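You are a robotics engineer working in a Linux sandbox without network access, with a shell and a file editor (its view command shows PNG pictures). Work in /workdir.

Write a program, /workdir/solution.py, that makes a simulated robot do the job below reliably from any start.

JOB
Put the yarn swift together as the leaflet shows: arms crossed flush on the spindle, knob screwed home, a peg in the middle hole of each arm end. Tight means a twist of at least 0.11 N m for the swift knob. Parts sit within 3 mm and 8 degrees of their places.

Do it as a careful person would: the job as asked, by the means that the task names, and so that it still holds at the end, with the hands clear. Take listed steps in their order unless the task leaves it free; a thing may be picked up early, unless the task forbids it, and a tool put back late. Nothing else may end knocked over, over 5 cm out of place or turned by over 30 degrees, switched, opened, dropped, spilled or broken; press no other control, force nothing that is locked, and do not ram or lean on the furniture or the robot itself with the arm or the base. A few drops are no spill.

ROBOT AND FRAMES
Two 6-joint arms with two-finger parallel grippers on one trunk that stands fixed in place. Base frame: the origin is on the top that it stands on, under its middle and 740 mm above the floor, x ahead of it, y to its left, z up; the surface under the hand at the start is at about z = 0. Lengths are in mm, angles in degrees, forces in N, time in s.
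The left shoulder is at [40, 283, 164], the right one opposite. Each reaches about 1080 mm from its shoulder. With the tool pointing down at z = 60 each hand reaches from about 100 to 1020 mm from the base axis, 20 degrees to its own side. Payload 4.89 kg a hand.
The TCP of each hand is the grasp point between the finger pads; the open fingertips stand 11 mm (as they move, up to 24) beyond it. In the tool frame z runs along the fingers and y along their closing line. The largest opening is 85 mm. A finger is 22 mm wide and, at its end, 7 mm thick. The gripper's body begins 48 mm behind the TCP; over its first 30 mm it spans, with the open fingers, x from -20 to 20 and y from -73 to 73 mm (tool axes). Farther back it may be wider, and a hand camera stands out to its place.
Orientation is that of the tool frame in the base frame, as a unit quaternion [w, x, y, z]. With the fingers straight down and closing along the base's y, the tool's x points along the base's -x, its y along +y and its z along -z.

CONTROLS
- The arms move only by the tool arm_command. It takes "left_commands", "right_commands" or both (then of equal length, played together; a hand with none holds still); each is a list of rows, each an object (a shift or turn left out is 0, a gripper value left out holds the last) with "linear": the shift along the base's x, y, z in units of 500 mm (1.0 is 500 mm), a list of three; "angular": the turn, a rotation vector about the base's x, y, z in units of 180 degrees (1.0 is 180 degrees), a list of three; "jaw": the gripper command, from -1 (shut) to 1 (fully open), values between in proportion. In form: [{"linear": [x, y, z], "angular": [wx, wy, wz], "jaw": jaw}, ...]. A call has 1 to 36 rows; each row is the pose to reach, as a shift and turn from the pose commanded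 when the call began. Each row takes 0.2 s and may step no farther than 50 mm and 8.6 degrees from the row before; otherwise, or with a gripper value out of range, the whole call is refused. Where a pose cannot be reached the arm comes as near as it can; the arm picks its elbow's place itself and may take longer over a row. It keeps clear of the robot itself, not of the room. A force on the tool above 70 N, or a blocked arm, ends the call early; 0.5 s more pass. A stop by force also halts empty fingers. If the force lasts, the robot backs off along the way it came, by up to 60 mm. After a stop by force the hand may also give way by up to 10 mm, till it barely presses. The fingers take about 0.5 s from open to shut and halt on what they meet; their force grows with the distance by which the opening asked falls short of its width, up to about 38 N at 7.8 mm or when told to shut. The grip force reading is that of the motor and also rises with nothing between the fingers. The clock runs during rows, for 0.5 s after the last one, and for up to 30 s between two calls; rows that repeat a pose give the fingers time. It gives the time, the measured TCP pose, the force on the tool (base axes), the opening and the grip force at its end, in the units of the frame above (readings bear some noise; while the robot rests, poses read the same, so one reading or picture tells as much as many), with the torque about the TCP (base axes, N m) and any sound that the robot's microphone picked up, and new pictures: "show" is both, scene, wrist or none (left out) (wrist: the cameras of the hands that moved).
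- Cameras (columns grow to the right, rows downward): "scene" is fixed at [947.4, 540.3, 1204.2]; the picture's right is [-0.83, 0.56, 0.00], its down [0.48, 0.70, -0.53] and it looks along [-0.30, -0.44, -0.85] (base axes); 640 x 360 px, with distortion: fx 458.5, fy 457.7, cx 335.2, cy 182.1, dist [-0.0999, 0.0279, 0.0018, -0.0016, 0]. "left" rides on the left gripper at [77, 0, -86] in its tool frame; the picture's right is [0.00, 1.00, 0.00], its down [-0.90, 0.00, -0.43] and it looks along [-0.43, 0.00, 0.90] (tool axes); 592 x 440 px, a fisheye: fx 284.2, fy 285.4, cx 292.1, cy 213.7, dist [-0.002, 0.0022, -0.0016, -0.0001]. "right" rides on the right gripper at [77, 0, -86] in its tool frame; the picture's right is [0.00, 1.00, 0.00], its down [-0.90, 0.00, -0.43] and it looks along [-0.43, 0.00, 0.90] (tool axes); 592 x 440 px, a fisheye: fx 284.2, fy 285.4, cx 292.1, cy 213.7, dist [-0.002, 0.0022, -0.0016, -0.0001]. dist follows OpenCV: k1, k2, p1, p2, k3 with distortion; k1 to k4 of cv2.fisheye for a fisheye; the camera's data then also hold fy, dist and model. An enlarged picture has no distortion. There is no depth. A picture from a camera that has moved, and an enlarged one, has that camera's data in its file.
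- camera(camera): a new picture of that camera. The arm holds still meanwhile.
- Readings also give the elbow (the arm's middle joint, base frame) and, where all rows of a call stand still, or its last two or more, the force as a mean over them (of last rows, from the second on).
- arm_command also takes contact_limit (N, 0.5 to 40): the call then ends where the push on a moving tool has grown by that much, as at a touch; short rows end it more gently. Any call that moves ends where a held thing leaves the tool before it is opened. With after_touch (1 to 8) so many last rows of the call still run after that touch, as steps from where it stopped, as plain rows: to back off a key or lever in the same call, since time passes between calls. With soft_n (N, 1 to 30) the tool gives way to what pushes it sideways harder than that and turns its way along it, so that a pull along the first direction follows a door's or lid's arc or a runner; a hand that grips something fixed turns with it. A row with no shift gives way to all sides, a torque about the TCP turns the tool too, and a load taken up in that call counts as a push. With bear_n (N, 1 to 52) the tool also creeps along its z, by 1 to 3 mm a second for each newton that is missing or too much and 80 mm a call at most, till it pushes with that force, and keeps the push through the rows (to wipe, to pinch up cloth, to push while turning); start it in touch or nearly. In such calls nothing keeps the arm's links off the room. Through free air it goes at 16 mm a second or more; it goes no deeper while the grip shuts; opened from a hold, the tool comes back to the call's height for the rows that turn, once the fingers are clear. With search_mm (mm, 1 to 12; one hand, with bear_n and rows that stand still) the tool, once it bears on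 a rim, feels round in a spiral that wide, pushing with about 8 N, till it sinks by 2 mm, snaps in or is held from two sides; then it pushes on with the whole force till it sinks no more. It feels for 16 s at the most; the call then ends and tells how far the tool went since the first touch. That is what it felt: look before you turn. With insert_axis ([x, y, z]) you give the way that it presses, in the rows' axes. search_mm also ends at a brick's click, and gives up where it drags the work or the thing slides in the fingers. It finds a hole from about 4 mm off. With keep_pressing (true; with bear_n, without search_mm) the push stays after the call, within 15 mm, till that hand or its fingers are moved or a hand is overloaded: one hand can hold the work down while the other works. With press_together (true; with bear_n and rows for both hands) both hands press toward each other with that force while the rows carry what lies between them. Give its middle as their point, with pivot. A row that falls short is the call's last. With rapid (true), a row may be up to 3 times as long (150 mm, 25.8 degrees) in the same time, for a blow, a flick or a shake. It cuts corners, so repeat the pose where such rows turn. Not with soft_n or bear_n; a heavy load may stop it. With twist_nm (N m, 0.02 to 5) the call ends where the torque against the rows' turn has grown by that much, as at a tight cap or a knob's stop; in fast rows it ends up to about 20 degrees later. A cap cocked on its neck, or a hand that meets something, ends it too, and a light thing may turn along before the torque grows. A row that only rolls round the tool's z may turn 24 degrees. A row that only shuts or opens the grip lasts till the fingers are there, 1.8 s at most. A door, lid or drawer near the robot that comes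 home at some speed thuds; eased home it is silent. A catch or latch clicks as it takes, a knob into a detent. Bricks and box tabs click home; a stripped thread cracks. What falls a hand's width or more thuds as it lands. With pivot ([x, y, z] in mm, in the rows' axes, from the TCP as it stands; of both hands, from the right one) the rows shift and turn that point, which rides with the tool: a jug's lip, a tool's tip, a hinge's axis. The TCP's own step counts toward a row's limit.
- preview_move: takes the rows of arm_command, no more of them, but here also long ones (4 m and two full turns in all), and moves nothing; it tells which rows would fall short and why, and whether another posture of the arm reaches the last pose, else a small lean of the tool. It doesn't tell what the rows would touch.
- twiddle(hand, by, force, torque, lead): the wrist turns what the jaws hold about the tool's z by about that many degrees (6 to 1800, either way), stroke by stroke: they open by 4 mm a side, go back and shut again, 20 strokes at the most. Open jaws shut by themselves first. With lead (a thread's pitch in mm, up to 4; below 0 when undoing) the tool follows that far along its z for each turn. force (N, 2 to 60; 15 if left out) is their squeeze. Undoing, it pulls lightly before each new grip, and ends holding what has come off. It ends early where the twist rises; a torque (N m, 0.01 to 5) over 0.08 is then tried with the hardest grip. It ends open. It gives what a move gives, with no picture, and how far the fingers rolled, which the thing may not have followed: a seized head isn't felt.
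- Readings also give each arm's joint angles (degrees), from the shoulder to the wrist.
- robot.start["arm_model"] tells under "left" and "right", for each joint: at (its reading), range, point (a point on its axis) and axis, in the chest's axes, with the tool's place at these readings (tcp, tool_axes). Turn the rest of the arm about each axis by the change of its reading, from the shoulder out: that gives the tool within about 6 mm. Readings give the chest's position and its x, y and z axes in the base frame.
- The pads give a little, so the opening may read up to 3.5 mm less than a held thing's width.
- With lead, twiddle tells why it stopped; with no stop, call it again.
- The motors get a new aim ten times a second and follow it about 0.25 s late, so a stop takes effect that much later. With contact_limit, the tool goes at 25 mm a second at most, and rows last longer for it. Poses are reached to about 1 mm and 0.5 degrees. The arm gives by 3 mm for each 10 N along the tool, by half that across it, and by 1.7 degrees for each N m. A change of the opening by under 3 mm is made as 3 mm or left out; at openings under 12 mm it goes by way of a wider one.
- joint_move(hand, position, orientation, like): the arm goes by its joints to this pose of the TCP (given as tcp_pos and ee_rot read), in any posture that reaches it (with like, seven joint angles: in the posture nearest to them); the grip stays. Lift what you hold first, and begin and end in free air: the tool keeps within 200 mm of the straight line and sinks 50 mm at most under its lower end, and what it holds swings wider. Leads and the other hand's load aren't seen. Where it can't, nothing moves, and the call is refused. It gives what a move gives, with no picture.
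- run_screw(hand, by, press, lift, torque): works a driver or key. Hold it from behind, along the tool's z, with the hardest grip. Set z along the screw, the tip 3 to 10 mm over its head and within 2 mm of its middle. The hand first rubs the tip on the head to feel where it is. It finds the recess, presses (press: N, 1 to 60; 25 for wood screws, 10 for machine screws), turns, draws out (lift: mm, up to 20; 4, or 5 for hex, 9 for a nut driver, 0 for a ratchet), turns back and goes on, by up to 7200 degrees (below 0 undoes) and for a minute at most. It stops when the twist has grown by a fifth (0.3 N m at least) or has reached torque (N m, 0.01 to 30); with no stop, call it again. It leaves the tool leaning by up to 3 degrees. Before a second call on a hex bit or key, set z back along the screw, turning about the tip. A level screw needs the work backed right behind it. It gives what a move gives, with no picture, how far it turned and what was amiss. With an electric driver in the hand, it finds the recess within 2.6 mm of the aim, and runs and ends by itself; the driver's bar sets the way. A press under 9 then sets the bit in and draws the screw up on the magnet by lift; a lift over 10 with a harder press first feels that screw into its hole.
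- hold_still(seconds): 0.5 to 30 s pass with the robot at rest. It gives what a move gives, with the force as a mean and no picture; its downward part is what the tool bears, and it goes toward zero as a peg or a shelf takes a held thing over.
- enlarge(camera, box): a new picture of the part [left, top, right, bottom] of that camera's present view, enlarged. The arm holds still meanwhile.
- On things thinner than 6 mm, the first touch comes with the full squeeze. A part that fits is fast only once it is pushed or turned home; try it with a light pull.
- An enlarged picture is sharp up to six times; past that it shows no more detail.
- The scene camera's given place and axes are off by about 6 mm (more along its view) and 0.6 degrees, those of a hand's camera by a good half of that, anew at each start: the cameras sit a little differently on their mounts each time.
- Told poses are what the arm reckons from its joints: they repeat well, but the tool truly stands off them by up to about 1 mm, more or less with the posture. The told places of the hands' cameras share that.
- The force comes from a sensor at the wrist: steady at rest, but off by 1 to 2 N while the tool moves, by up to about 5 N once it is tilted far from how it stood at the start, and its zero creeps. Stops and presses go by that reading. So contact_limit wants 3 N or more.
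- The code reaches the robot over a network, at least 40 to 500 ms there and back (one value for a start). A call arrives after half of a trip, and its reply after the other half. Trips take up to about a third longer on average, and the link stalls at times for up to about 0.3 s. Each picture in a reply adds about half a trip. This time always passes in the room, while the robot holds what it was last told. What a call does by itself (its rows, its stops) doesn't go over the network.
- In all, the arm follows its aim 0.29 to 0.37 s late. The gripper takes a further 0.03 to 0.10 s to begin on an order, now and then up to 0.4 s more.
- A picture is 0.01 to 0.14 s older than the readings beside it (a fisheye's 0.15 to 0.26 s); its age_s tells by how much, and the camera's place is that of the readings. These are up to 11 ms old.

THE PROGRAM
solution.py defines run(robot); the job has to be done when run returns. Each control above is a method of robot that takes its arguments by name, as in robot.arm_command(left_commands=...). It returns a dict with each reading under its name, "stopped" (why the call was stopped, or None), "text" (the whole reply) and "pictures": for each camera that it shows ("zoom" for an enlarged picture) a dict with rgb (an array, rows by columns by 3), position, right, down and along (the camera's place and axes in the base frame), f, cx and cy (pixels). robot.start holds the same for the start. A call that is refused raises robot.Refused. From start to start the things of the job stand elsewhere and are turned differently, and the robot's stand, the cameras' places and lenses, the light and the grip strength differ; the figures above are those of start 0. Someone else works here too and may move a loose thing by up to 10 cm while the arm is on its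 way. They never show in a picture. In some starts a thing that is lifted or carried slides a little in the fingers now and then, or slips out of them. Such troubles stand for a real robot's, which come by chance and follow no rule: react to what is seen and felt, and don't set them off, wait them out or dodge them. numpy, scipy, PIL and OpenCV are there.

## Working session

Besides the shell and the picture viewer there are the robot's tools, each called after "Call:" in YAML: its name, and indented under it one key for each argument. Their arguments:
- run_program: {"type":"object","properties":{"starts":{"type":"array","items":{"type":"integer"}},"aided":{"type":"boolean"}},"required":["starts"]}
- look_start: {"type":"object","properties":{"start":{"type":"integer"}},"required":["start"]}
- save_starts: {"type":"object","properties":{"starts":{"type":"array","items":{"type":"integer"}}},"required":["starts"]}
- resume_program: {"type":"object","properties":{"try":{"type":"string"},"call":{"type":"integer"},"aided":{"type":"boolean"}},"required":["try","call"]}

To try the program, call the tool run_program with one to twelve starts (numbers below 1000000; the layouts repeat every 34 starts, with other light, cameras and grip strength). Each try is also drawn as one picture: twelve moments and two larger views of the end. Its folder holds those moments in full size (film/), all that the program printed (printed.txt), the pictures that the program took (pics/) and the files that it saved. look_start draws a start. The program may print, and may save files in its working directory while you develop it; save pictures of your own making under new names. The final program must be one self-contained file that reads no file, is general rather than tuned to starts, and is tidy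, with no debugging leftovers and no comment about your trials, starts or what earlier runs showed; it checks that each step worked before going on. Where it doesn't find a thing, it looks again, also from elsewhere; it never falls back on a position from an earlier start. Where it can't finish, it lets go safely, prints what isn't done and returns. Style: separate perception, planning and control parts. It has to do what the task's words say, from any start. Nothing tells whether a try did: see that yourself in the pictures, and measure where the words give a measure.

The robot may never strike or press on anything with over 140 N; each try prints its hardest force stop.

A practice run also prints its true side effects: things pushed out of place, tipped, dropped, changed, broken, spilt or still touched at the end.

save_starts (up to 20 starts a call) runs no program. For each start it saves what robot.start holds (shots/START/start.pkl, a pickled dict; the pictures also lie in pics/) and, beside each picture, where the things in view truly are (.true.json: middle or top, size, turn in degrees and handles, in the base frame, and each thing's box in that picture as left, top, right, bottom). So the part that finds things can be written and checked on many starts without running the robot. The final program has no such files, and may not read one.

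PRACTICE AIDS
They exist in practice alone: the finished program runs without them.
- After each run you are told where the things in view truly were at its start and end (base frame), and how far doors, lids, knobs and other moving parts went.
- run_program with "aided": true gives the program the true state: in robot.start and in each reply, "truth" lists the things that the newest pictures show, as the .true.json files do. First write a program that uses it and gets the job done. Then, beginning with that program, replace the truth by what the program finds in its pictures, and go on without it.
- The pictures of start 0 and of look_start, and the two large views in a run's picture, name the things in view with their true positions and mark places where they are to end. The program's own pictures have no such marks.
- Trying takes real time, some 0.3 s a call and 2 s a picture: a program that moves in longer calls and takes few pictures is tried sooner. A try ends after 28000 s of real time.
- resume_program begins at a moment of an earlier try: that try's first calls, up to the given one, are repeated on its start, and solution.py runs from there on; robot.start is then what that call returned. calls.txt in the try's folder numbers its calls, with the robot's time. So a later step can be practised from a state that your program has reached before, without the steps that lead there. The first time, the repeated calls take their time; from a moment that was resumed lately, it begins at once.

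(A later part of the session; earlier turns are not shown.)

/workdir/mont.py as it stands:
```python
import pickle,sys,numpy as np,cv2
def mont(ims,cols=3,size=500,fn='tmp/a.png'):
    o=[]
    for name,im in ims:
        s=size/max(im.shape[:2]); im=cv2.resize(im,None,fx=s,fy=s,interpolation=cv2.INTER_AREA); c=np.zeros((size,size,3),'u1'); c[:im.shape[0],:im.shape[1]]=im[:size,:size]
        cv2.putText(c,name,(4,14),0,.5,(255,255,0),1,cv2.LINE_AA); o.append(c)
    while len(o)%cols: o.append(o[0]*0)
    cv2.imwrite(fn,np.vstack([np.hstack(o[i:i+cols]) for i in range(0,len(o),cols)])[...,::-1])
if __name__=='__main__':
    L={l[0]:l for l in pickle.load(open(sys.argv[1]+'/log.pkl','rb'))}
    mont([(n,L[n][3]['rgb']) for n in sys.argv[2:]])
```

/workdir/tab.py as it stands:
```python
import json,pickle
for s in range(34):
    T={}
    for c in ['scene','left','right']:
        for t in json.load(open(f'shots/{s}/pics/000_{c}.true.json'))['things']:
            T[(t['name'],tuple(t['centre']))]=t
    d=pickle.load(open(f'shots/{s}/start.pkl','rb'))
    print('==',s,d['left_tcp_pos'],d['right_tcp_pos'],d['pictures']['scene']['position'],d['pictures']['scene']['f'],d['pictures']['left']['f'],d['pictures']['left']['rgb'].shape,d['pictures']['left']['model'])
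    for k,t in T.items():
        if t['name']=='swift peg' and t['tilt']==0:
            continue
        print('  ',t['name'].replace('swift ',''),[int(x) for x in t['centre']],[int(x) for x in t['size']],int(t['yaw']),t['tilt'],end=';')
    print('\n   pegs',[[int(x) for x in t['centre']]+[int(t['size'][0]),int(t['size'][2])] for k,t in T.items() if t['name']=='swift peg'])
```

```bash
cd /workdir && python3 tab.py | grep -v pegs | cut -c1-520 | head -80; ls runs; cat solution.py
```

```text
== 0 [516.9, 218.5, 262.8] [597.8, -265.7, 332.1] [ 947.4  540.3 1204.2] 458.5 284.2 (440, 592, 3) fisheye
   stand [483, -63, 31] [220, 220, 62] -79 0;   pale arm [494, -302, 27] [360, 28, 18] 173 0;   dark arm [494, -431, 22] [360, 28, 18] 2 18;   knob [612, 253, 30] [33, 33, 23] 134 0;   peg board [503, 260, 9] [160, 240, 18] 100 0;   arm board [490, -337, 9] [150, 330, 18] 83 0;   leaflet [201, 14, 133] [420, 193, 265] 90 0;
== 1 [502.0, 250.9, 311.3] [516.1, -219.7, 278.4] [828.1 530.8 809.5] 458.5 284.2 (440, 592, 3) fisheye
   stand [536, -49, 31] [220, 220, 62] 80 0;   pale arm [485, -271, 24] [360, 28, 18] -15 14;   dark arm [482, -396, 27] [360, 28, 18] -180 0;   knob [592, 190, 30] [33, 33, 23] -8 0;   peg board [478, 242, 9] [160, 240, 18] 91 0;   arm board [482, -361, 9] [150, 330, 18] 90 0;   leaflet [217, 73, 133] [420, 193, 265] 90 0;
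== 2 [514.3, 224.0, 271.0] [546.3, -127.8, 331.3] [876.6 596.1 721.6] 412.7 284.2 (440, 592, 3) fisheye
   stand [457, -5, 31] [220, 220, 62] -25 0;   pale arm [486, -290, 27] [360, 28, 18] -179 0;   dark arm [488, -360, 27] [360, 28, 18] -179 0;   knob [578, 326, 30] [33, 33, 23] -17 0;   peg board [506, 257, 9] [160, 240, 18] 91 0;   arm board [487, -325, 9] [150, 330, 18] 91 0;   leaflet [179, -32, 133] [420, 193, 265] 85 0;
== 3 [515.1, 223.0, 292.6] [496.2, -261.7, 261.4] [999.9 424.8 746.7] 380.8 284.2 (440, 592, 3) fisheye
   stand [529, -106, 31] [220, 220, 62] -133 0;   pale arm [493, -384, 27] [360, 28, 18] -172 0;   dark arm [502, -487, 27] [360, 28, 18] -6 0;   knob [635, 237, 30] [33, 33, 23] 3 0;   peg board [510, 196, 9] [160, 240, 18] 75 0;   arm board [498, -419, 9] [150, 330, 18] 98 0;   leaflet [175, -20, 133] [420, 193, 265] 87 0;
== 4 [542.4, 140.2, 328.2] [515.5, -221.4, 335.4] [957.4 513.5 647.6] 458.5 284.2 (440, 592, 3) fisheye
   stand [475, -94, 31] [220, 220, 62] -146 0;   pale arm [469, -348, 27] [360, 28, 18] -179 0;   dark arm [469, -418, 27] [360, 28, 18] -179 0;   knob [510, 208, 30] [33, 33, 23] -171 0;   peg board [436, 197, 9] [160, 240, 18] 71 0;   arm board [469, -383, 9] [150, 330, 18] 91 0;
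== 5 [515.0, 222.5, 298.7] [547.1, -238.6, 293.5] [1080.2 -403.7  761.7] 428.8 284.2 (440, 592, 3) fisheye
   stand [538, -43, 31] [220, 220, 62] 14 0;   pale arm [501, -263, 27] [360, 28, 18] -177 0;   dark arm [505, -333, 27] [360, 28, 18] -177 0;   knob [577, 321, 30] [33, 33, 23] 56 0;   peg board [501, 258, 9] [160, 240, 18] 90 0;   arm board [503, -298, 9] [150, 330, 18] 93 0;   leaflet [205, 37, 133] [420, 193, 265] 99 0;
== 6 [500.6, 253.7, 333.3] [575.1, -167.9, 323.7] [950.  551.4 748.4] 436.8 284.2 (440, 592, 3) fisheye
   stand [496, 7, 31] [220, 220, 62] -99 0;   pale arm [510, -300, 27] [360, 28, 18] 174 0;   dark arm [503, -369, 27] [360, 28, 18] 174 0;   knob [583, 330, 30] [33, 33, 23] -74 0;   peg board [497, 273, 9] [160, 240, 18] 107 0;   arm board [507, -335, 9] [150, 330, 18] 84 0;   leaflet [217, 24, 133] [420, 193, 265] 94 0;
== 7 [570.1, 270.4, 322.0] [532.3, -281.1, 334.8] [991.8 434.  740. ] 458.5 284.2 (440, 592, 3) fisheye
   stand [485, -63, 31] [220, 220, 62] 31 0;   pale arm [445, -380, 27] [360, 28, 18] 159 0;   dark arm [421, -463, 27] [360, 28, 18] -11 0;   knob [606, 150, 12] [33, 33, 23] 175 180;   peg board [428, 206, 9] [160, 240, 18] 97 0;   arm board [432, -413, 9] [150, 330, 18] 69 0;
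== 8 [654.4, 389.6, 253.1] [559.1, -46.9, 246.7] [1403.5  887.6 1292.3] 458.5 284.2 (440, 592, 3) fisheye
   stand [509, 29, 31] [220, 220, 62] -113 0;   pale arm [504, -206, 27] [360, 28, 18] -178 0;   dark arm [507, -276, 27] [360, 28, 18] -178 0;   knob [623, 310, 30] [33, 33, 23] -153 0;   peg board [517, 346, 9] [160, 240, 18] 78 0;   arm board [505, -241, 9] [150, 330, 18] 92 0;   leaflet [189, -26, 133] [420, 193, 265] 86 0;
== 9 [513.3, 226.7, 348.7] [357.9, -151.6, 310.3] [1164.7  574.2 1040.7] 458.5 284.2 (440, 592, 3) fisheye
   stand [521, -69, 31] [220, 220, 62] 9 0;   pale arm [454, -389, 27] [360, 28, 18] 176 0;   dark arm [447, -477, 27] [360, 28, 18] -177 0;   knob [524, 165, 30] [33, 33, 23] -73 0;   leaflet [173, -110, 133] [420, 193, 265] 90 0;   peg board [447, 198, 9] [160, 240, 18] 104 0;   arm board [452, -424, 9] [150, 330, 18] 86 0;
== 10 [542.4, 144.5, 268.4] [486.2, -280.0, 345.7] [1100.6  397.4  662.2] 434.4 284.2 (440, 592, 3) fisheye
   stand [466, -79, 31] [220, 220, 62] -163 0;   pale arm [514, -397, 27] [360, 28, 18] -179 0;   dark arm [515, -467, 27] [360, 28, 18] -179 0;   knob [586, 253, 30] [33, 33, 23] 97 0;   peg board [510, 190, 9] [160, 240, 18] 85 0;   arm board [515, -432, 9] [150, 330, 18] 91 0;   leaflet [182, -16, 133] [420, 193, 265] 84 0;
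== 11 [601.4, 214.7, 268.7] [508.5, -236.1, 346.7] [1021.8 -635.8 1160.5] 456.7 284.2 (440, 592, 3) fisheye
   stand [511, -57, 31] [220, 220, 62] 156 0;   pale arm [516, -306, 27] [360, 28, 18] 173 0;   dark arm [507, -375, 27] [360, 28, 18] 173 0;   knob [566, 296, 30] [33, 33, 23] -99 0;   peg board [506, 257, 9] [160, 240, 18] 96 0;   arm board [512, -340, 9] [150, 330, 18] 83 0;
== 12 [535.2, 299.0, 284.1] [545.9, -238.4, 284.7] [935.3 486.7 770.3] 458.5 284.2 (440, 592, 3) fisheye
   stand [495, -12, 31] [220, 220, 62] -164 0;   pale arm [498, -276, 27] [360, 28, 18] 177 0;   dark arm [495, -346, 27] [360, 28, 18] 177 0;   knob [581, 239, 30] [33, 33, 23] 72 0;   peg board [503, 254, 9] [160, 240, 18] 95 0;   arm board [496, -311, 9] [150, 330, 18] 87 0;   leaflet [209, 75, 133] [420, 193, 265] 90 0;
== 13 [579.7, 282.2, 330.4] [639.6, -285.7, 320.9] [1053.3  665.4 1083.2] 458.5 284.2 (440, 592, 3) fisheye
   stand [499, -95, 31] [220, 220, 62] -120 0;   pale arm [502, -323, 27] [360, 28, 18] -12 0;   dark arm [511, -404, 27] [360, 28, 18] 170 0;   knob [610, 326, 30] [33, 33, 23] 14 0;   peg board [510, 266, 9] [160, 240, 18] 102 0;   arm board [516, -369, 9] [150, 330, 18] 80 0;
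== 14 [575.5, 173.5, 265.2] [532.3, -177.6, 279.9] [978.5 632.7 545.9] 458.5 284.2 (440, 592, 3) fisheye
   stand [529, -97, 31] [220, 220, 62] 127 0;   pale arm [498, -328, 27] [360, 28, 18] -174 0;   dark arm [505, -398, 27] [360, 28, 18] -174 0;   knob [616, 209, 30] [33, 33, 23] 81 0;   peg board [496, 238, 9] [160, 240, 18] 92 0;   arm board [501, -363, 9] [150, 330, 18] 96 0;   leaflet [225, 81, 133] [420, 193, 265] 87 0;
== 15 [559.7, 362.7, 342.6] [587.2, -219.5, 287.5] [1004.9  506.7  760.2] 382.3 284.2 (440, 592, 3) fisheye
   stand [506, -23, 31] [220, 220, 62] -131 0;   pale arm [494, -273, 27] [360, 28, 18] -175 0;   dark arm [500, -343, 27] [360, 28, 18] -175 0;   knob [660, 375, 12] [33, 33, 23] -82 180;   arm board [497, -308, 9] [150, 330, 18] 95 0;   peg board [500, 274, 9] [160, 240, 18] 101 0;
== 16 [492.7, 268.9, 310.7] [526.8, -192.8, 270.1] [1204.   792.1  890. ] 458.5 284.2 (440, 592, 3) fisheye
   stand [506, -34, 31] [220, 220, 62] 154 0;   pale arm [508, -325, 27] [360, 28, 18] 174 0;   dark arm [501, -395, 27] [360, 28, 18] 174 0;   knob [610, 331, 30] [33, 33, 23] 145 0;   peg board [529, 252, 9] [160, 240, 18] 90 0;   arm board [504, -360, 9] [150, 330, 18] 84 0;   leaflet [205, 34, 133] [420, 193, 265] 93 0;
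== 17 [579.9, 274.1, 314.4] [610.8, -296.6, 258.8] [1121.7 -866.4  957.9] 458.5 284.2 (440, 592, 3) fisheye
   stand [489, -88, 31] [220, 220, 62] 50 0;   pale arm [520, -345, 27] [360, 28, 18] 170 0;   dark arm [507, -414, 27] [360, 28, 18] 170 0;   knob [571, 167, 30] [33, 33, 23] 78 0;   arm board [513, -380, 9] [150, 330, 18] 80 0;   peg board [497, 247, 9] [160, 240, 18] 83 0;
== 18 [526.5, 192.9, 310.0] [553.8, -247.1, 320.1] [ 754.8 -109.1 1088.8] 392.7 284.2 (440, 592, 3) fisheye
   stand [543, -112, 31] [220, 220, 62] -158 0;   pale arm [482, -324, 27] [360, 28, 18] 6 0;   dark arm [492, -419, 27] [360, 28, 18] -173 0;   knob [538, 228, 30] [33, 33, 23] 112 0;   peg board [486, 259, 9] [160, 240, 18] 94 0;   arm board [488, -384, 9] [150, 330, 18] 97 0;   leaflet [199, 90, 133] [420, 193, 265] 92 0;
== 19 [637.2, 264.6, 282.6] [543.5, -267.1, 293.6] [1317.6 -865.8 1402.3] 458.5 284.2 (440, 592, 3) fisheye
   stand [481, -63, 31] [220, 220, 62] 60 0;   pale arm [513, -348, 27] [360, 28, 18] 175 0;   dark arm [507, -418, 27] [360, 28, 18] 175 0;   knob [590, 227, 30] [33, 33, 23] -157 0;   peg board [515, 267, 9] [160, 240, 18] 101 0;   arm board [510, -383, 9] [150, 330, 18] 85 0;
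== 20 [489.5, 274.4, 323.9] [518.4, -214.3, 354.9] [ 864.3 -718.4  646.6] 342.2 284.2 (440, 592, 3) fisheye
   stand [491, -43, 31] [220, 220, 62] -121 0;   pale arm [494, -302, 27] [360, 28, 18] -174 0;   dark arm [501, -372, 27] [360, 28, 18] -174 0;   knob [609, 279, 30] [33, 33, 23] 150 0;   peg board [498, 247, 9] [160, 240, 18] 79 0;   arm board [497, -337, 9] [150, 330, 18] 96 0;   leaflet [198, 45, 133] [420, 193, 265] 82 0;
== 21 [501.9, 251.7, 350.9] [529.5, -185.1, 341.5] [1067.3 -883.1  970.8] 458.5 284.2 (440, 592, 3) fisheye
   stand [549, -17, 31] [220, 220, 62] 117 0;   pale arm [481, -269, 27] [360, 28, 18] 20 0;   dark arm [507, -358, 27] [360, 28, 18] -161 0;   knob [577, 206, 30] [33, 33, 23] 114 0;   peg board [509, 237, 9] [160, 240, 18] 87 0;   arm board [496, -325, 9] [150, 330, 18] 109 0;   leaflet [207, 65, 133] [420, 193, 265] 82 0;
== 22 [570.6, 192.3, 342.8] [528.4, -189.7, 261.6] [793.4 624.8 753. ] 447.9 284.2 (440, 592, 3) fisheye
   stand [514, -48, 31] [220, 220, 62] -70 0;   pale arm [500, -339, 27] [360, 28, 18] 164 0;   dark arm [481, -407, 27] [360, 28, 18] 164 0;   knob [645, 233, 30] [33, 33, 23] 64 0;   arm board [491, -373, 9] [150, 330, 18] 74 0;   peg board [531, 244, 9] [160, 240, 18] 91 0;   leaflet [208, 74, 133] [420, 193, 265] 101 0;
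== 23 [503.2, 248.7, 319.4] [594.3, -214.8, 332.7] [1311.7  967.2 1299.8] 458.5 284.2 (440, 592, 3) fisheye
   stand [496, -16, 31] [220, 220, 62] 3 0;   pale arm [480, -237, 27] [360, 28, 18] -5 0;   dark arm [457, -353, 27] [360, 28, 18] -169 0;   knob [669, 371, 12] [33, 33, 23] -65 0;   peg board [467, 266, 9] [160, 240, 18] 87 0;   arm board [450, -319, 9] [150, 330, 18] 101 0;   leaflet [183, 39, 133] [420, 193, 265] 93 0;
== 24 [398.4, 258.3, 291.6] [547.9, -121.5, 258.3] [929.2 966.2 976. ] 458.5 284.2 (440, 592, 3) fisheye
   stand [540, 3, 31] [220, 220, 62] 119 0;   pale arm [489, -257, 27] [360, 28, 18] -174 0;   dark arm [497, -327, 27] [360, 28, 18] -174 0;   knob [576, 423, 30] [33, 33, 23] 80 0;   peg board [496, 326, 9] [160, 240, 18] 113 0;   arm board [493, -292, 9] [150, 330, 18] 96 0;   leaflet [175, 37, 133] [420, 193, 265] 94 0;
== 25 [511.4, 231.0, 347.6] [523.2, -202.8, 339.2] [1033.4 -506.2  795. ] 392.2 284.2 (440, 592, 3) fisheye
   stand [466, -62, 31] [220, 220, 62] -1 0;   pale arm [476, -316, 27] [360, 28, 18] 172 0;   dark arm [485, -386, 27] [360, 28, 18] 172 0;   knob [594, 229, 30] [33, 33, 23] 135 0;   peg board [530, 259, 9] [160, 240, 18] 91 0;   arm board [490, -352, 9] [150, 330, 18] 82 0;
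== 26 [515.1, 338.4, 280.1] [553.0, -93.8, 265.8] [999.9 521.7 771.4] 369.2 284.2 (440, 592, 3) fisheye
   stand [465, 18, 31] [220, 220, 62] 176 0;   pale arm [490, -236, 27] [360, 28, 18] 177 0;   dark arm [526, -304, 27] [360, 28, 18] 2 0;   knob [642, 396, 12] [33, 33, 23] -77 180;   peg board [483, 336, 9] [160, 240, 18] 97 0;   arm board [488, -271, 9] [150, 330, 18] 87 0;   leaflet [190, -7, 133] [420, 193, 265] 91 0;
== 27 [526.3, 194.8, 246.8] [522.4, -203.8, 327.0] [ 722.4  -54.9 1062.1] 369.8 284.2 (440, 592, 3) fisheye
   stand [473, -66, 31] [220, 220, 62] 21 0;   pale arm [492, -363, 27] [360, 28, 18] 175 0;   dark arm [463, -435, 27] [360, 28, 18] -180 0;   knob [607, 225, 30] [33, 33, 23] 78 0;   peg board [501, 198, 9] [160, 240, 18] 101 0;   arm board [489, -398, 9] [150, 330, 18] 85 0;   leaflet [199, -94, 133] [420, 193, 265] 88 0;
== 28 [670.7, 415.1, 261.1] [546.7, -123.8, 264.8] [1080.8 -901.3  823.2] 458.5 284.2 (440, 592, 3) fisheye
   stand [483, -15, 31] [220, 220, 62] -119 0;   pale arm [490, -242, 27] [360, 28, 18] -172 0;   dark arm [500, -312, 27] [360, 28, 18] -172 0;   knob [598, 367, 30] [33, 33, 23] 173 0;   peg board [520, 340, 9] [160, 240, 18] 94 0;   arm board [495, -277, 9] [150, 330, 18] 98 0;   leaflet [179, -4, 133] [420, 193, 265] 90 0;
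== 29 [583.7, 291.5, 312.9] [583.7, -221.6, 344.8] [1065.1 -639.9  665.1] 386.9 284.2 (440, 592, 3) fisheye
   stand [558, 6, 31] [220, 220, 62] -100 0;   pale arm [505, -322, 27] [360, 28, 18] 174 0;   dark arm [498, -392, 27] [360, 28, 18] 174 0;   knob [615, 340, 14] [33, 33, 23] 83 44;   peg board [493, 248, 9] [160, 240, 18] 99 0;   arm board [501, -357, 9] [150, 330, 18] 84 0;
== 30 [460.4, 320.8, 264.1] [547.4, -122.7, 318.0] [ 986.4 -704.6  715.1] 394.5 284.2 (440, 592, 3) fisheye
   stand [496, 34, 31] [220, 220, 62] -70 0;   pale arm [500, -234, 25] [360, 28, 18] -20 20;   dark arm [494, -383, 27] [360, 28, 18] -26 0;   knob [627, 341, 30] [33, 33, 23] -141 0;   peg board [518, 301, 9] [160, 240, 18] 80 0;   leaflet [223, 137, 133] [420, 193, 265] 94 0;   arm board [495, -317, 9] [150, 330, 18] 81 0;
== 31 [589.6, 356.0, 287.4] [662.8, -213.0, 270.3] [ 684.4   24.8 1045.1] 411.0 284.2 (440, 592, 3) fisheye
   stand [470, -29, 31] [220, 220, 62] 154 0;   pale arm [519, -254, 27] [360, 28, 18] 179 0;   dark arm [518, -324, 27] [360, 28, 18] 179 0;   knob [626, 188, 30] [33, 33, 23] -98 0;   peg board [509, 256, 9] [160, 240, 18] 92 0;   arm board [518, -289, 9] [150, 330, 18] 89 0;
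== 32 [500.2, 367.3, 286.9] [560.4, -23.9, 309.5] [837.9 582.1 831.5] 383.2 284.2 (440, 592, 3) fisheye
   stand [481, 65, 31] [220, 220, 62] -131 0;   pale arm [503, -200, 27] [360, 28, 18] -166 0;   dark arm [520, -267, 27] [360, 28, 18] -166 0;   knob [640, 309, 30] [33, 33, 23] 111 0;   peg board [527, 359, 9] [160, 240, 18] 93 0;   arm board [512, -233, 9] [150, 330, 18] 104 0;   leaflet [198, -11, 133] [420, 193, 265] 88 0;
== 33 [542.6, 250.6, 328.0] [511.8, -227.7, 337.0] [1011.9 -655.   769.8] 344.5 284.2 (440, 592, 3) fisheye
   stand [501, -51, 31] [220, 220, 62] 163 0;   pale arm [514, -334, 27] [360, 28, 18] -169 0;   dark arm [517, -475, 14] [360, 28, 18] -172 90;   knob [615, 179, 30] [33, 33, 23] 139 0;   peg board [528, 239, 9] [160, 240, 18] 91 0;   arm board [521, -368, 9] [150, 330, 18] 101 0;   leaflet [219, -6, 133] [420, 193, 265] 93 0;
002_start1
004_start4
005_start2
006_start2
007_start2
008_start2
009_start2
010_start2
011_start29
011_start7
011_start9
012_start7
012_start9
import numpy as np, json, pickle
from scipy.spatial.transform import Rotation as R
def rot(q): return R.from_quat([q[1],q[2],q[3],q[0]])
DOWN=R.from_quat([0,1,0,0])
def E(ax,a): return R.from_euler(ax,a,degrees=True)
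class B:
    def __init__(s,robot):
        s.r=robot; s.st=robot.start; s.log=[]
        s.cmd={h:s.pose(h) for h in ('left','right')}
    def pose(s,h): return np.array(s.st[h+'_tcp_pos']), rot(s.st[h+'_ee_rot'])
    def rep(s,h,tag=''):
        st=s.st
        extra=[l for l in st['text'].split('\n') if not l.startswith(('left_','right_','chest','clock')) and 'joints allow' not in l]
        print(tag,st['clock'],h,st[h+'_tcp_pos'],(s.pose(h)[1]*DOWN.inv()).as_rotvec(degrees=True).round(1),'F',st[h+'_contact_force'],'T',st[h+'_ft_torque'],'w',st[h+'_width'],st[h+'_grip_force'],bool(st['stopped']),[e[:230] for e in extra if 'as much as was asked' not in e])
    def go(s,h,p,Q,jaw=None,step=40,hold=0,tag='',**k):
        p0,Q0=s.cmd[h]; d=np.array(p,float)-p0; w=(Q*Q0.inv()).as_rotvec(degrees=True)
        n=int(max(1,np.ceil(np.linalg.norm(d)/step),np.ceil(np.linalg.norm(w)/8)))
        rows=[dict(linear=list(d*min(i+1,n)/n/500),angular=list(w*min(i+1,n)/n/180)) for i in range(n+hold)]
        if jaw is not None:
            for r in rows: r['jaw']=jaw
        s.st=s.r.arm_command(**{h+'_commands':rows},**k); s.rep(h,tag)
        s.cmd[h]=(np.array(p,float),Q) if not (s.st['stopped'] or 'bear_n' in k) else s.pose(h)
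        return s.st
    def snap(s,h,tag,pt=None,half=None):
        r=s.r.camera(camera=h); p=r['pictures'][h]; s.log.append((tag,h,dict(s.st,pictures=None),p))
        if pt is not None:
            v=np.array([p['right'],p['down'],p['along']])@(np.array(pt)-p['position']); rr=np.hypot(v[0],v[1]); th=np.arctan2(rr,v[2])
            u=p['cx']+p['f']*th*v[0]/rr; w=p['cy']+p['f']*th*v[1]/rr; hp=max(37,half/np.linalg.norm(v)*p['f'])
            r=s.r.enlarge(camera=h,box=[int(max(0,u-hp)),int(max(0,w-hp)),int(min(592,u+hp)),int(min(440,w+hp))]); s.log.append((tag+'_z',h,dict(s.st,pictures=None),r['pictures']['zoom']))
    def save(s): pickle.dump(s.log,open('log.pkl','wb'))
def truth(st,name): return [t for t in st['truth'] if t['name']==name]
def run(robot):
    b=B(robot); b.rep=lambda h,tag='': [print(l) for l in b.st['text'].split('\n') if 'leant' in l or 'stopped' in l or 'reach' in l]
    T={}
    def leaf(tag):
        r=robot.camera(camera='left'); print(tag,[(t['centre'],t['yaw'],t['tilt']) for t in truth(r,'swift leaflet')],b.st['right_joint angles'][:2])
    b.go('left',[465,250,400],DOWN,hold=2); b.go('right',[465,-250,400],DOWN,hold=2); b.snap('left','sl'); b.snap('right','sr'); leaf('start')
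    t=lambda n: truth(robot.start,n)[0]
    for name in ('pale arm','dark arm'):
        P=np.array(t(name)['centre']); a=(t(name)['yaw']+90)%180-90
        Q=E('z',a)*DOWN; g=P+Q.apply([-30,0,-17.5])
        b.go('right',g+[0,0,100],Q,jaw=0.2); b.go('right',g+[0,0,3],Q,step=20); leaf(name); b.go('right',g+[0,0,100],Q)
    K=np.array(t('swift knob')['centre'])
    for i,(yaw,tilt) in enumerate([(-90,0),(-90,-20)]):
        Q=E('z',yaw)*E('y',tilt)*DOWN
        b.go('left',K+[0,0,200],Q); b.go('left',K+Q.apply([0,0,-100]),Q,hold=2); b.snap('left',f'knob{i}',K,25)
    b.go('left',K+[0,0,200],DOWN);b.go('left',[465,250,400],DOWN,hold=2); leaf('end')
    b.save()
```

View /workdir/start0/pics/000_scene.png

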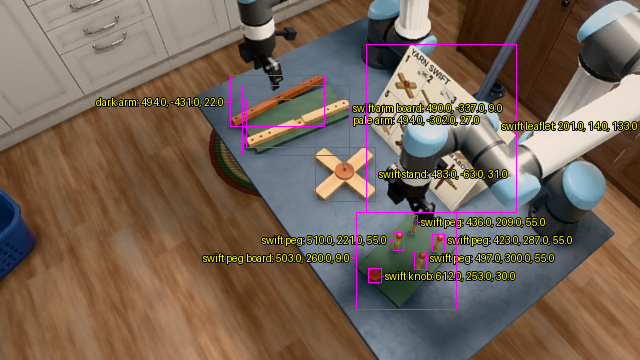

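```bash
cd /workdir && python3 -c "
import pickle,json
d=pickle.load(open('shots/0/start.pkl','rb'))
print(d.keys())
print(json.dumps(d['arm_model']))
p=d['pictures']['left']; print({k:v for k,v in p.items() if k!='rgb'})
print(json.load(open('shots/0/pics/000_scene.true.json'))['things'][:4])
L=pickle.load(open('runs/012_start7/log.pkl','rb'))
for l in L: print(l[0],l[1],{k:v for k,v in l[3].items() if k in('f','cx','cy','age_s')})
print(L[0][2]['text'])
"; python3 mont.py runs/012_start7 sl sr knob0 knob0_z knob1 knob1_z
```

```text
dict_keys(['stopped', 'text', 'clock', 'left_tcp_pos', 'left_ee_rot', 'left_contact_force', 'left_ft_torque', 'left_width', 'left_grip_force', 'left_joint angles', 'left_elbow', 'right_tcp_pos', 'right_ee_rot', 'right_contact_force', 'right_ft_torque', 'right_width', 'right_grip_force', 'right_joint angles', 'right_elbow', 'chest position', 'chest axes', 'pictures', 'arm_model'])
{"left": {"at": [8.23, -0.24, 0.0, 102.64, 102.39, 89.99, 8.23], "range": [[-170.0, 170.0], [-95.0, 112.0], [0.0, 0.0], [2.0, 164.0], [-66.0, 273.0], [-170.0, 170.0], [-175.0, 175.0]], "point": [[60.0, 420.0, 0.0], [40.2, 283.4, 0.0], [40.2, 283.4, 0.0], [57.2, 413.3, 425.0], [436.1, 358.5, 340.9], [417.9, 232.8, 340.9], [516.9, 218.5, 240.8]], "axis": [[0.0, 0.0, -1.0], [0.1432, 0.9897, 0.0], [0.0, 0.0, 0.0], [0.1432, 0.9897, 0.0], [-0.1432, -0.9897, 0.0], [0.9897, -0.1432, -0.0001], [0.0001, 0.0001, 1.0]], "slides": [false, false, false, false, false, false, false], "tcp": [516.9, 218.5, 98.8], "tool_axes": [[-1.0, 0.0001, 0.0001], [0.0001, 1.0, -0.0001], [-0.0001, -0.0001, -1.0]]}, "right": {"at": [2.14, 6.98, 0.0, 84.72, 91.67, 89.94, 2.13], "range": [[-170.0, 170.0], [-95.0, 112.0], [0.0, 0.0], [2.0, 164.0], [-66.0, 273.0], [-170.0, 170.0], [-175.0, 175.0]],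 "point": [[60.0, -420.0, 0.0], [54.8, -282.1, 0.0], [54.8, -282.1, 0.0], [111.3, -411.1, 421.9], [502.9, -396.5, 410.3], [498.1, -269.5, 410.3], [598.0, -265.7, 310.2]], "axis": [[0.0, 0.0, 1.0], [-0.0373, 0.9993, 0.0], [0.0, 0.0, 0.0], [-0.0373, 0.9993, 0.0], [0.0373, -0.9993, 0.0], [-0.9993, -0.0373, 0.0005], [-0.0006, 0.001, -1.0]], "slides": [false, false, false, false, false, false, false], "tcp": [597.9, -265.6, 168.2], "tool_axes": [[-1.0, -0.0001, 0.0006], [-0.0001, 1.0, 0.001], [-0.0006, 0.001, -1.0]]}}
{'position': array([439.2, 219.6, 347.3]), 'right': array([ 7.e-04,  1.e+00, -1.e-04]), 'down': array([ 9.027e-01, -6.000e-04,  4.303e-01]), 'along': array([ 4.303e-01, -4.000e-04, -9.027e-01]), 'f': 284.2, 'cx': 292.1, 'cy': 213.7, 'fy': 285.4, 'dist': array([-0.002 ,  0.0022, -0.0016, -0.0001]), 'model': 'fisheye', 'age_s': 0.226}
[{'name': 'swift stand', 'centre': [483.0, -63.0, 31.0], 'size': [220.0, 220.0, 62.0], 'yaw': -79.0, 'tilt': 0, 'foot_top_z': [0.0, 62.0], 'box': [315, 147, 375, 201]}, {'name': 'pale arm', 'centre': [494.0, -302.0, 27.0], 'size': [360.0, 28.0, 18.0], 'yaw': 173.0, 'tilt': 0, 'foot_top_z': [18.0, 36.0], 'box': [246, 99, 349, 147]}, {'name': 'dark arm', 'centre': [494.0, -431.0, 22.0], 'size': [360.0, 28.0, 18.0], 'yaw': 2.0, 'tilt': 18, 'foot_top_z': [0.0, 43.0], 'box': [230, 75, 324, 126]}, {'name': 'swift peg', 'centre': [436.0, 209.0, 55.0], 'size': [19.0, 19.0, 98.0], 'yaw': 100.0, 'tilt': 0, 'foot_top_z': [6.0, 104.0], 'box': [411, 215, 417, 233]}]
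sl left {'f': 284.2, 'cx': 292.1, 'cy': 213.7, 'age_s': 0.228}
sr right {'f': 284.2, 'cx': 292.1, 'cy': 213.7, 'age_s': 0.198}
knob0 left {'f': 284.2, 'cx': 292.1, 'cy': 213.7, 'age_s': 0.21}
knob0_z left {'f': 2208.4, 'cx': 304.4, 'cy': 396.5, 'age_s': 0.218}
knob1 left {'f': 284.2, 'cx': 292.1, 'cy': 213.7, 'age_s': 0.21}
knob1_z left {'f': 2208.4, 'cx': 304.4, 'cy': 404.1, 'age_s': 0.221}
clock: 4.1
left_tcp_pos: [464.8, 249.8, 399.6]
left_ee_rot: [0.001, 0.0, 1.0, 0.0]
left_contact_force: [0.6, 0.1, -0.4]
left_mean force: [0.33, 0.14, -0.38]
left_ft_torque: [0.01, 0.08, -0.01]
left_width: 85.0
left_grip_force: 0.1
left_joint angles: [5.0, -9.4, 0.0, 90.9, 81.5, 90.0, 5.0]
left_elbow: [-10.0, 419.0, 583.0]
right_tcp_pos: [465.0, -250.5, 399.6]
right_ee_rot: [0.0, 0.0, 1.0, 0.0]
right_contact_force: [0.3, -0.1, -0.4]
right_mean force: [-0.37, 0.18, -0.04]
right_ft_torque: [0.01, 0.05, -0.02]
right_width: 85.0
right_grip_force: 0.1
right_joint angles: [5.0, -9.4, 0.0, 90.8, 81.5, 90.0, 5.0]
right_elbow: [-10.0, -419.0, 583.0]
right joints allow a turn about the tool's z of: [170.0, -180.0]
chest position: [-0.0, 0.1, 164.0]
chest axes: [[1.0, 0.0, 0.0], [0.0, 1.0, 0.0], [0.0, 0.0, 1.0]]
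```

View /workdir/tmp/a.png

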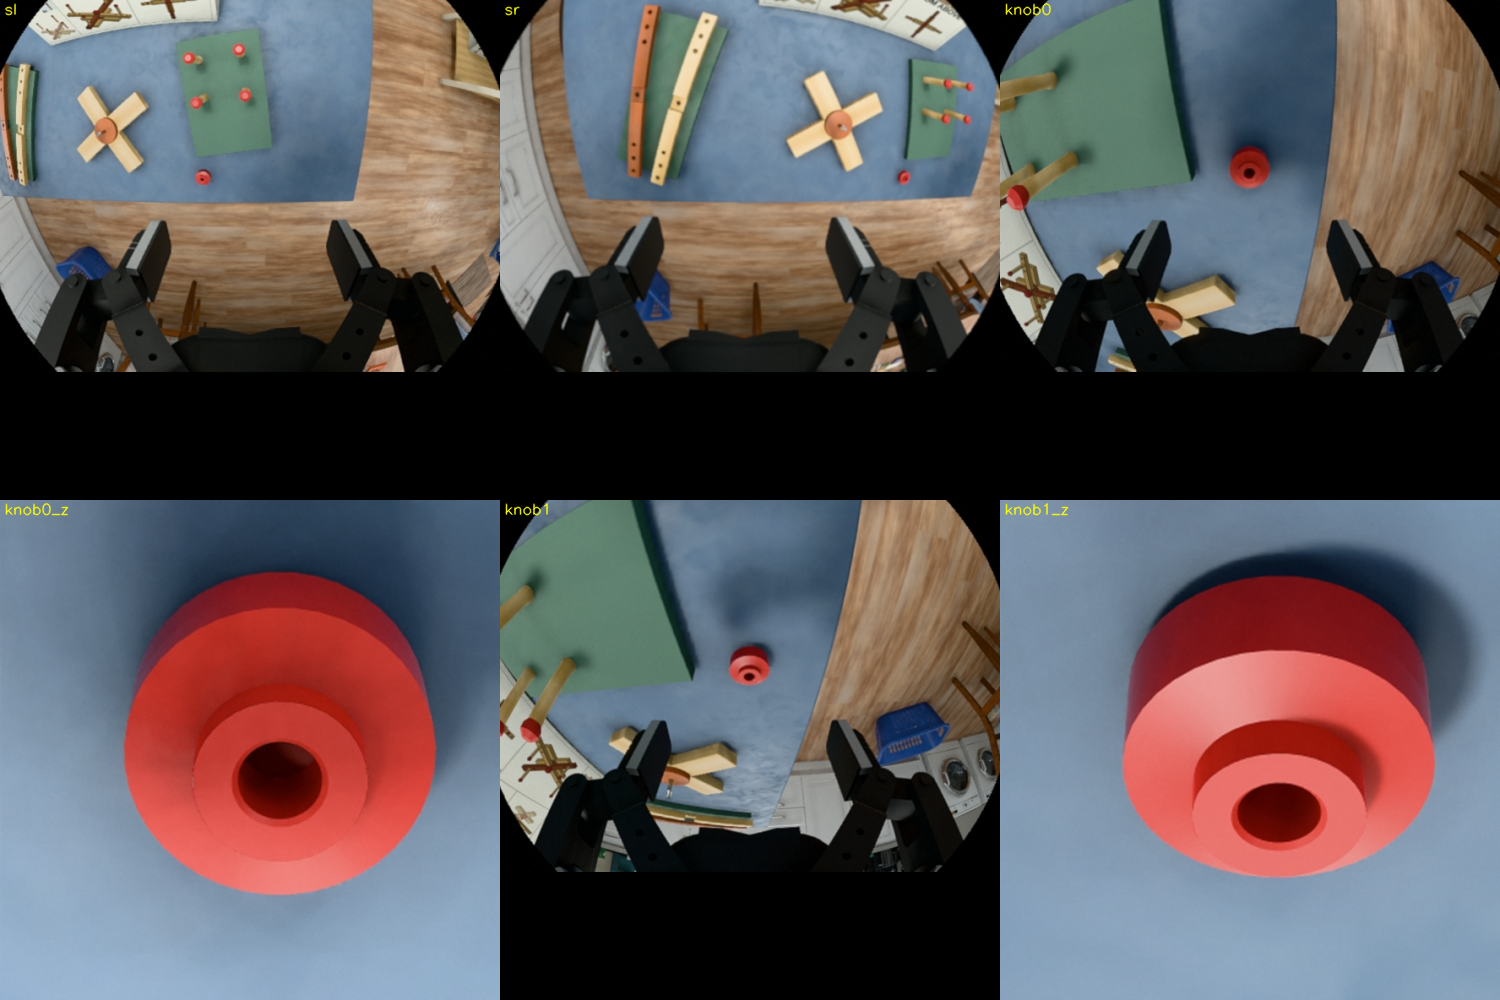

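```bash
cd /workdir && python3 -c "
import pickle
for r in ['006_start2','007_start2','008_start2','009_start2','010_start2']:
    try: print(r,[l[0] for l in pickle.load(open(f'runs/{r}/log.pkl','rb'))])
    except Exception as e: print(r,e)
from mont import mont
L={}
for r in ['006_start2','008_start2','010_start2']:
    for l in pickle.load(open(f'runs/{r}/log.pkl','rb')): L[l[0]]=l
"
```

```text
006_start2 ['prepale arm', 'heldpale arm', 'heldpale arm_z', 'overpale arm', 'overpale arm_z', 'inpale arm', 'inpale arm_z', 'donepale arm', 'donepale arm_z', 'predark arm', 'helddark arm', 'helddark arm_z', 'overdark arm', 'overdark arm_z', 'indark arm', 'indark arm_z', 'donedark arm', 'donedark arm_z', 'heldknob', 'heldknob_z', 'overknob', 'overknob_z', 'onknob', 'onknob_z']
007_start2 ['heldknob', 'heldknob_z', 'overknob', 'overknob_z', 'onknob', 'onknob_z']
008_start2 ['preknob', 'preknob_z', 'heldknob', 'heldknob_z', 'overknob', 'overknob_z', 'onknob', 'onknob_z']
009_start2 ['tw0', 'tw0_z', 'tw1', 'tw1_z', 'tw2', 'tw2_z', 'tw3', 'tw3_z', 'tw4', 'tw4_z']
010_start2 ['prepeg0', 'prepeg0_z', 'heldpeg0', 'heldpeg0_z', 'overpeg0', 'overpeg0_z', 'inpeg0', 'inpeg0_z', 'prepeg1', 'prepeg1_z', 'heldpeg1', 'heldpeg1_z', 'overpeg1', 'overpeg1_z', 'inpeg1', 'inpeg1_z']
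```

```bash
cd /workdir && python3 -c "
import pickle
from mont import mont
L={}
for r in ['006_start2','008_start2','010_start2']:
    for l in pickle.load(open(f'runs/{r}/log.pkl','rb')): L[l[0]]=l
mont([(n,L[n][3]['rgb']) for n in ['overpale arm','overpale arm_z','overdark arm_z','donedark arm','overknob','overknob_z','onknob_z','heldknob_z','prepeg0','overpeg0','overpeg0_z','inpeg0_z']],cols=4,size=440)
"
```

```text
(no output)
```

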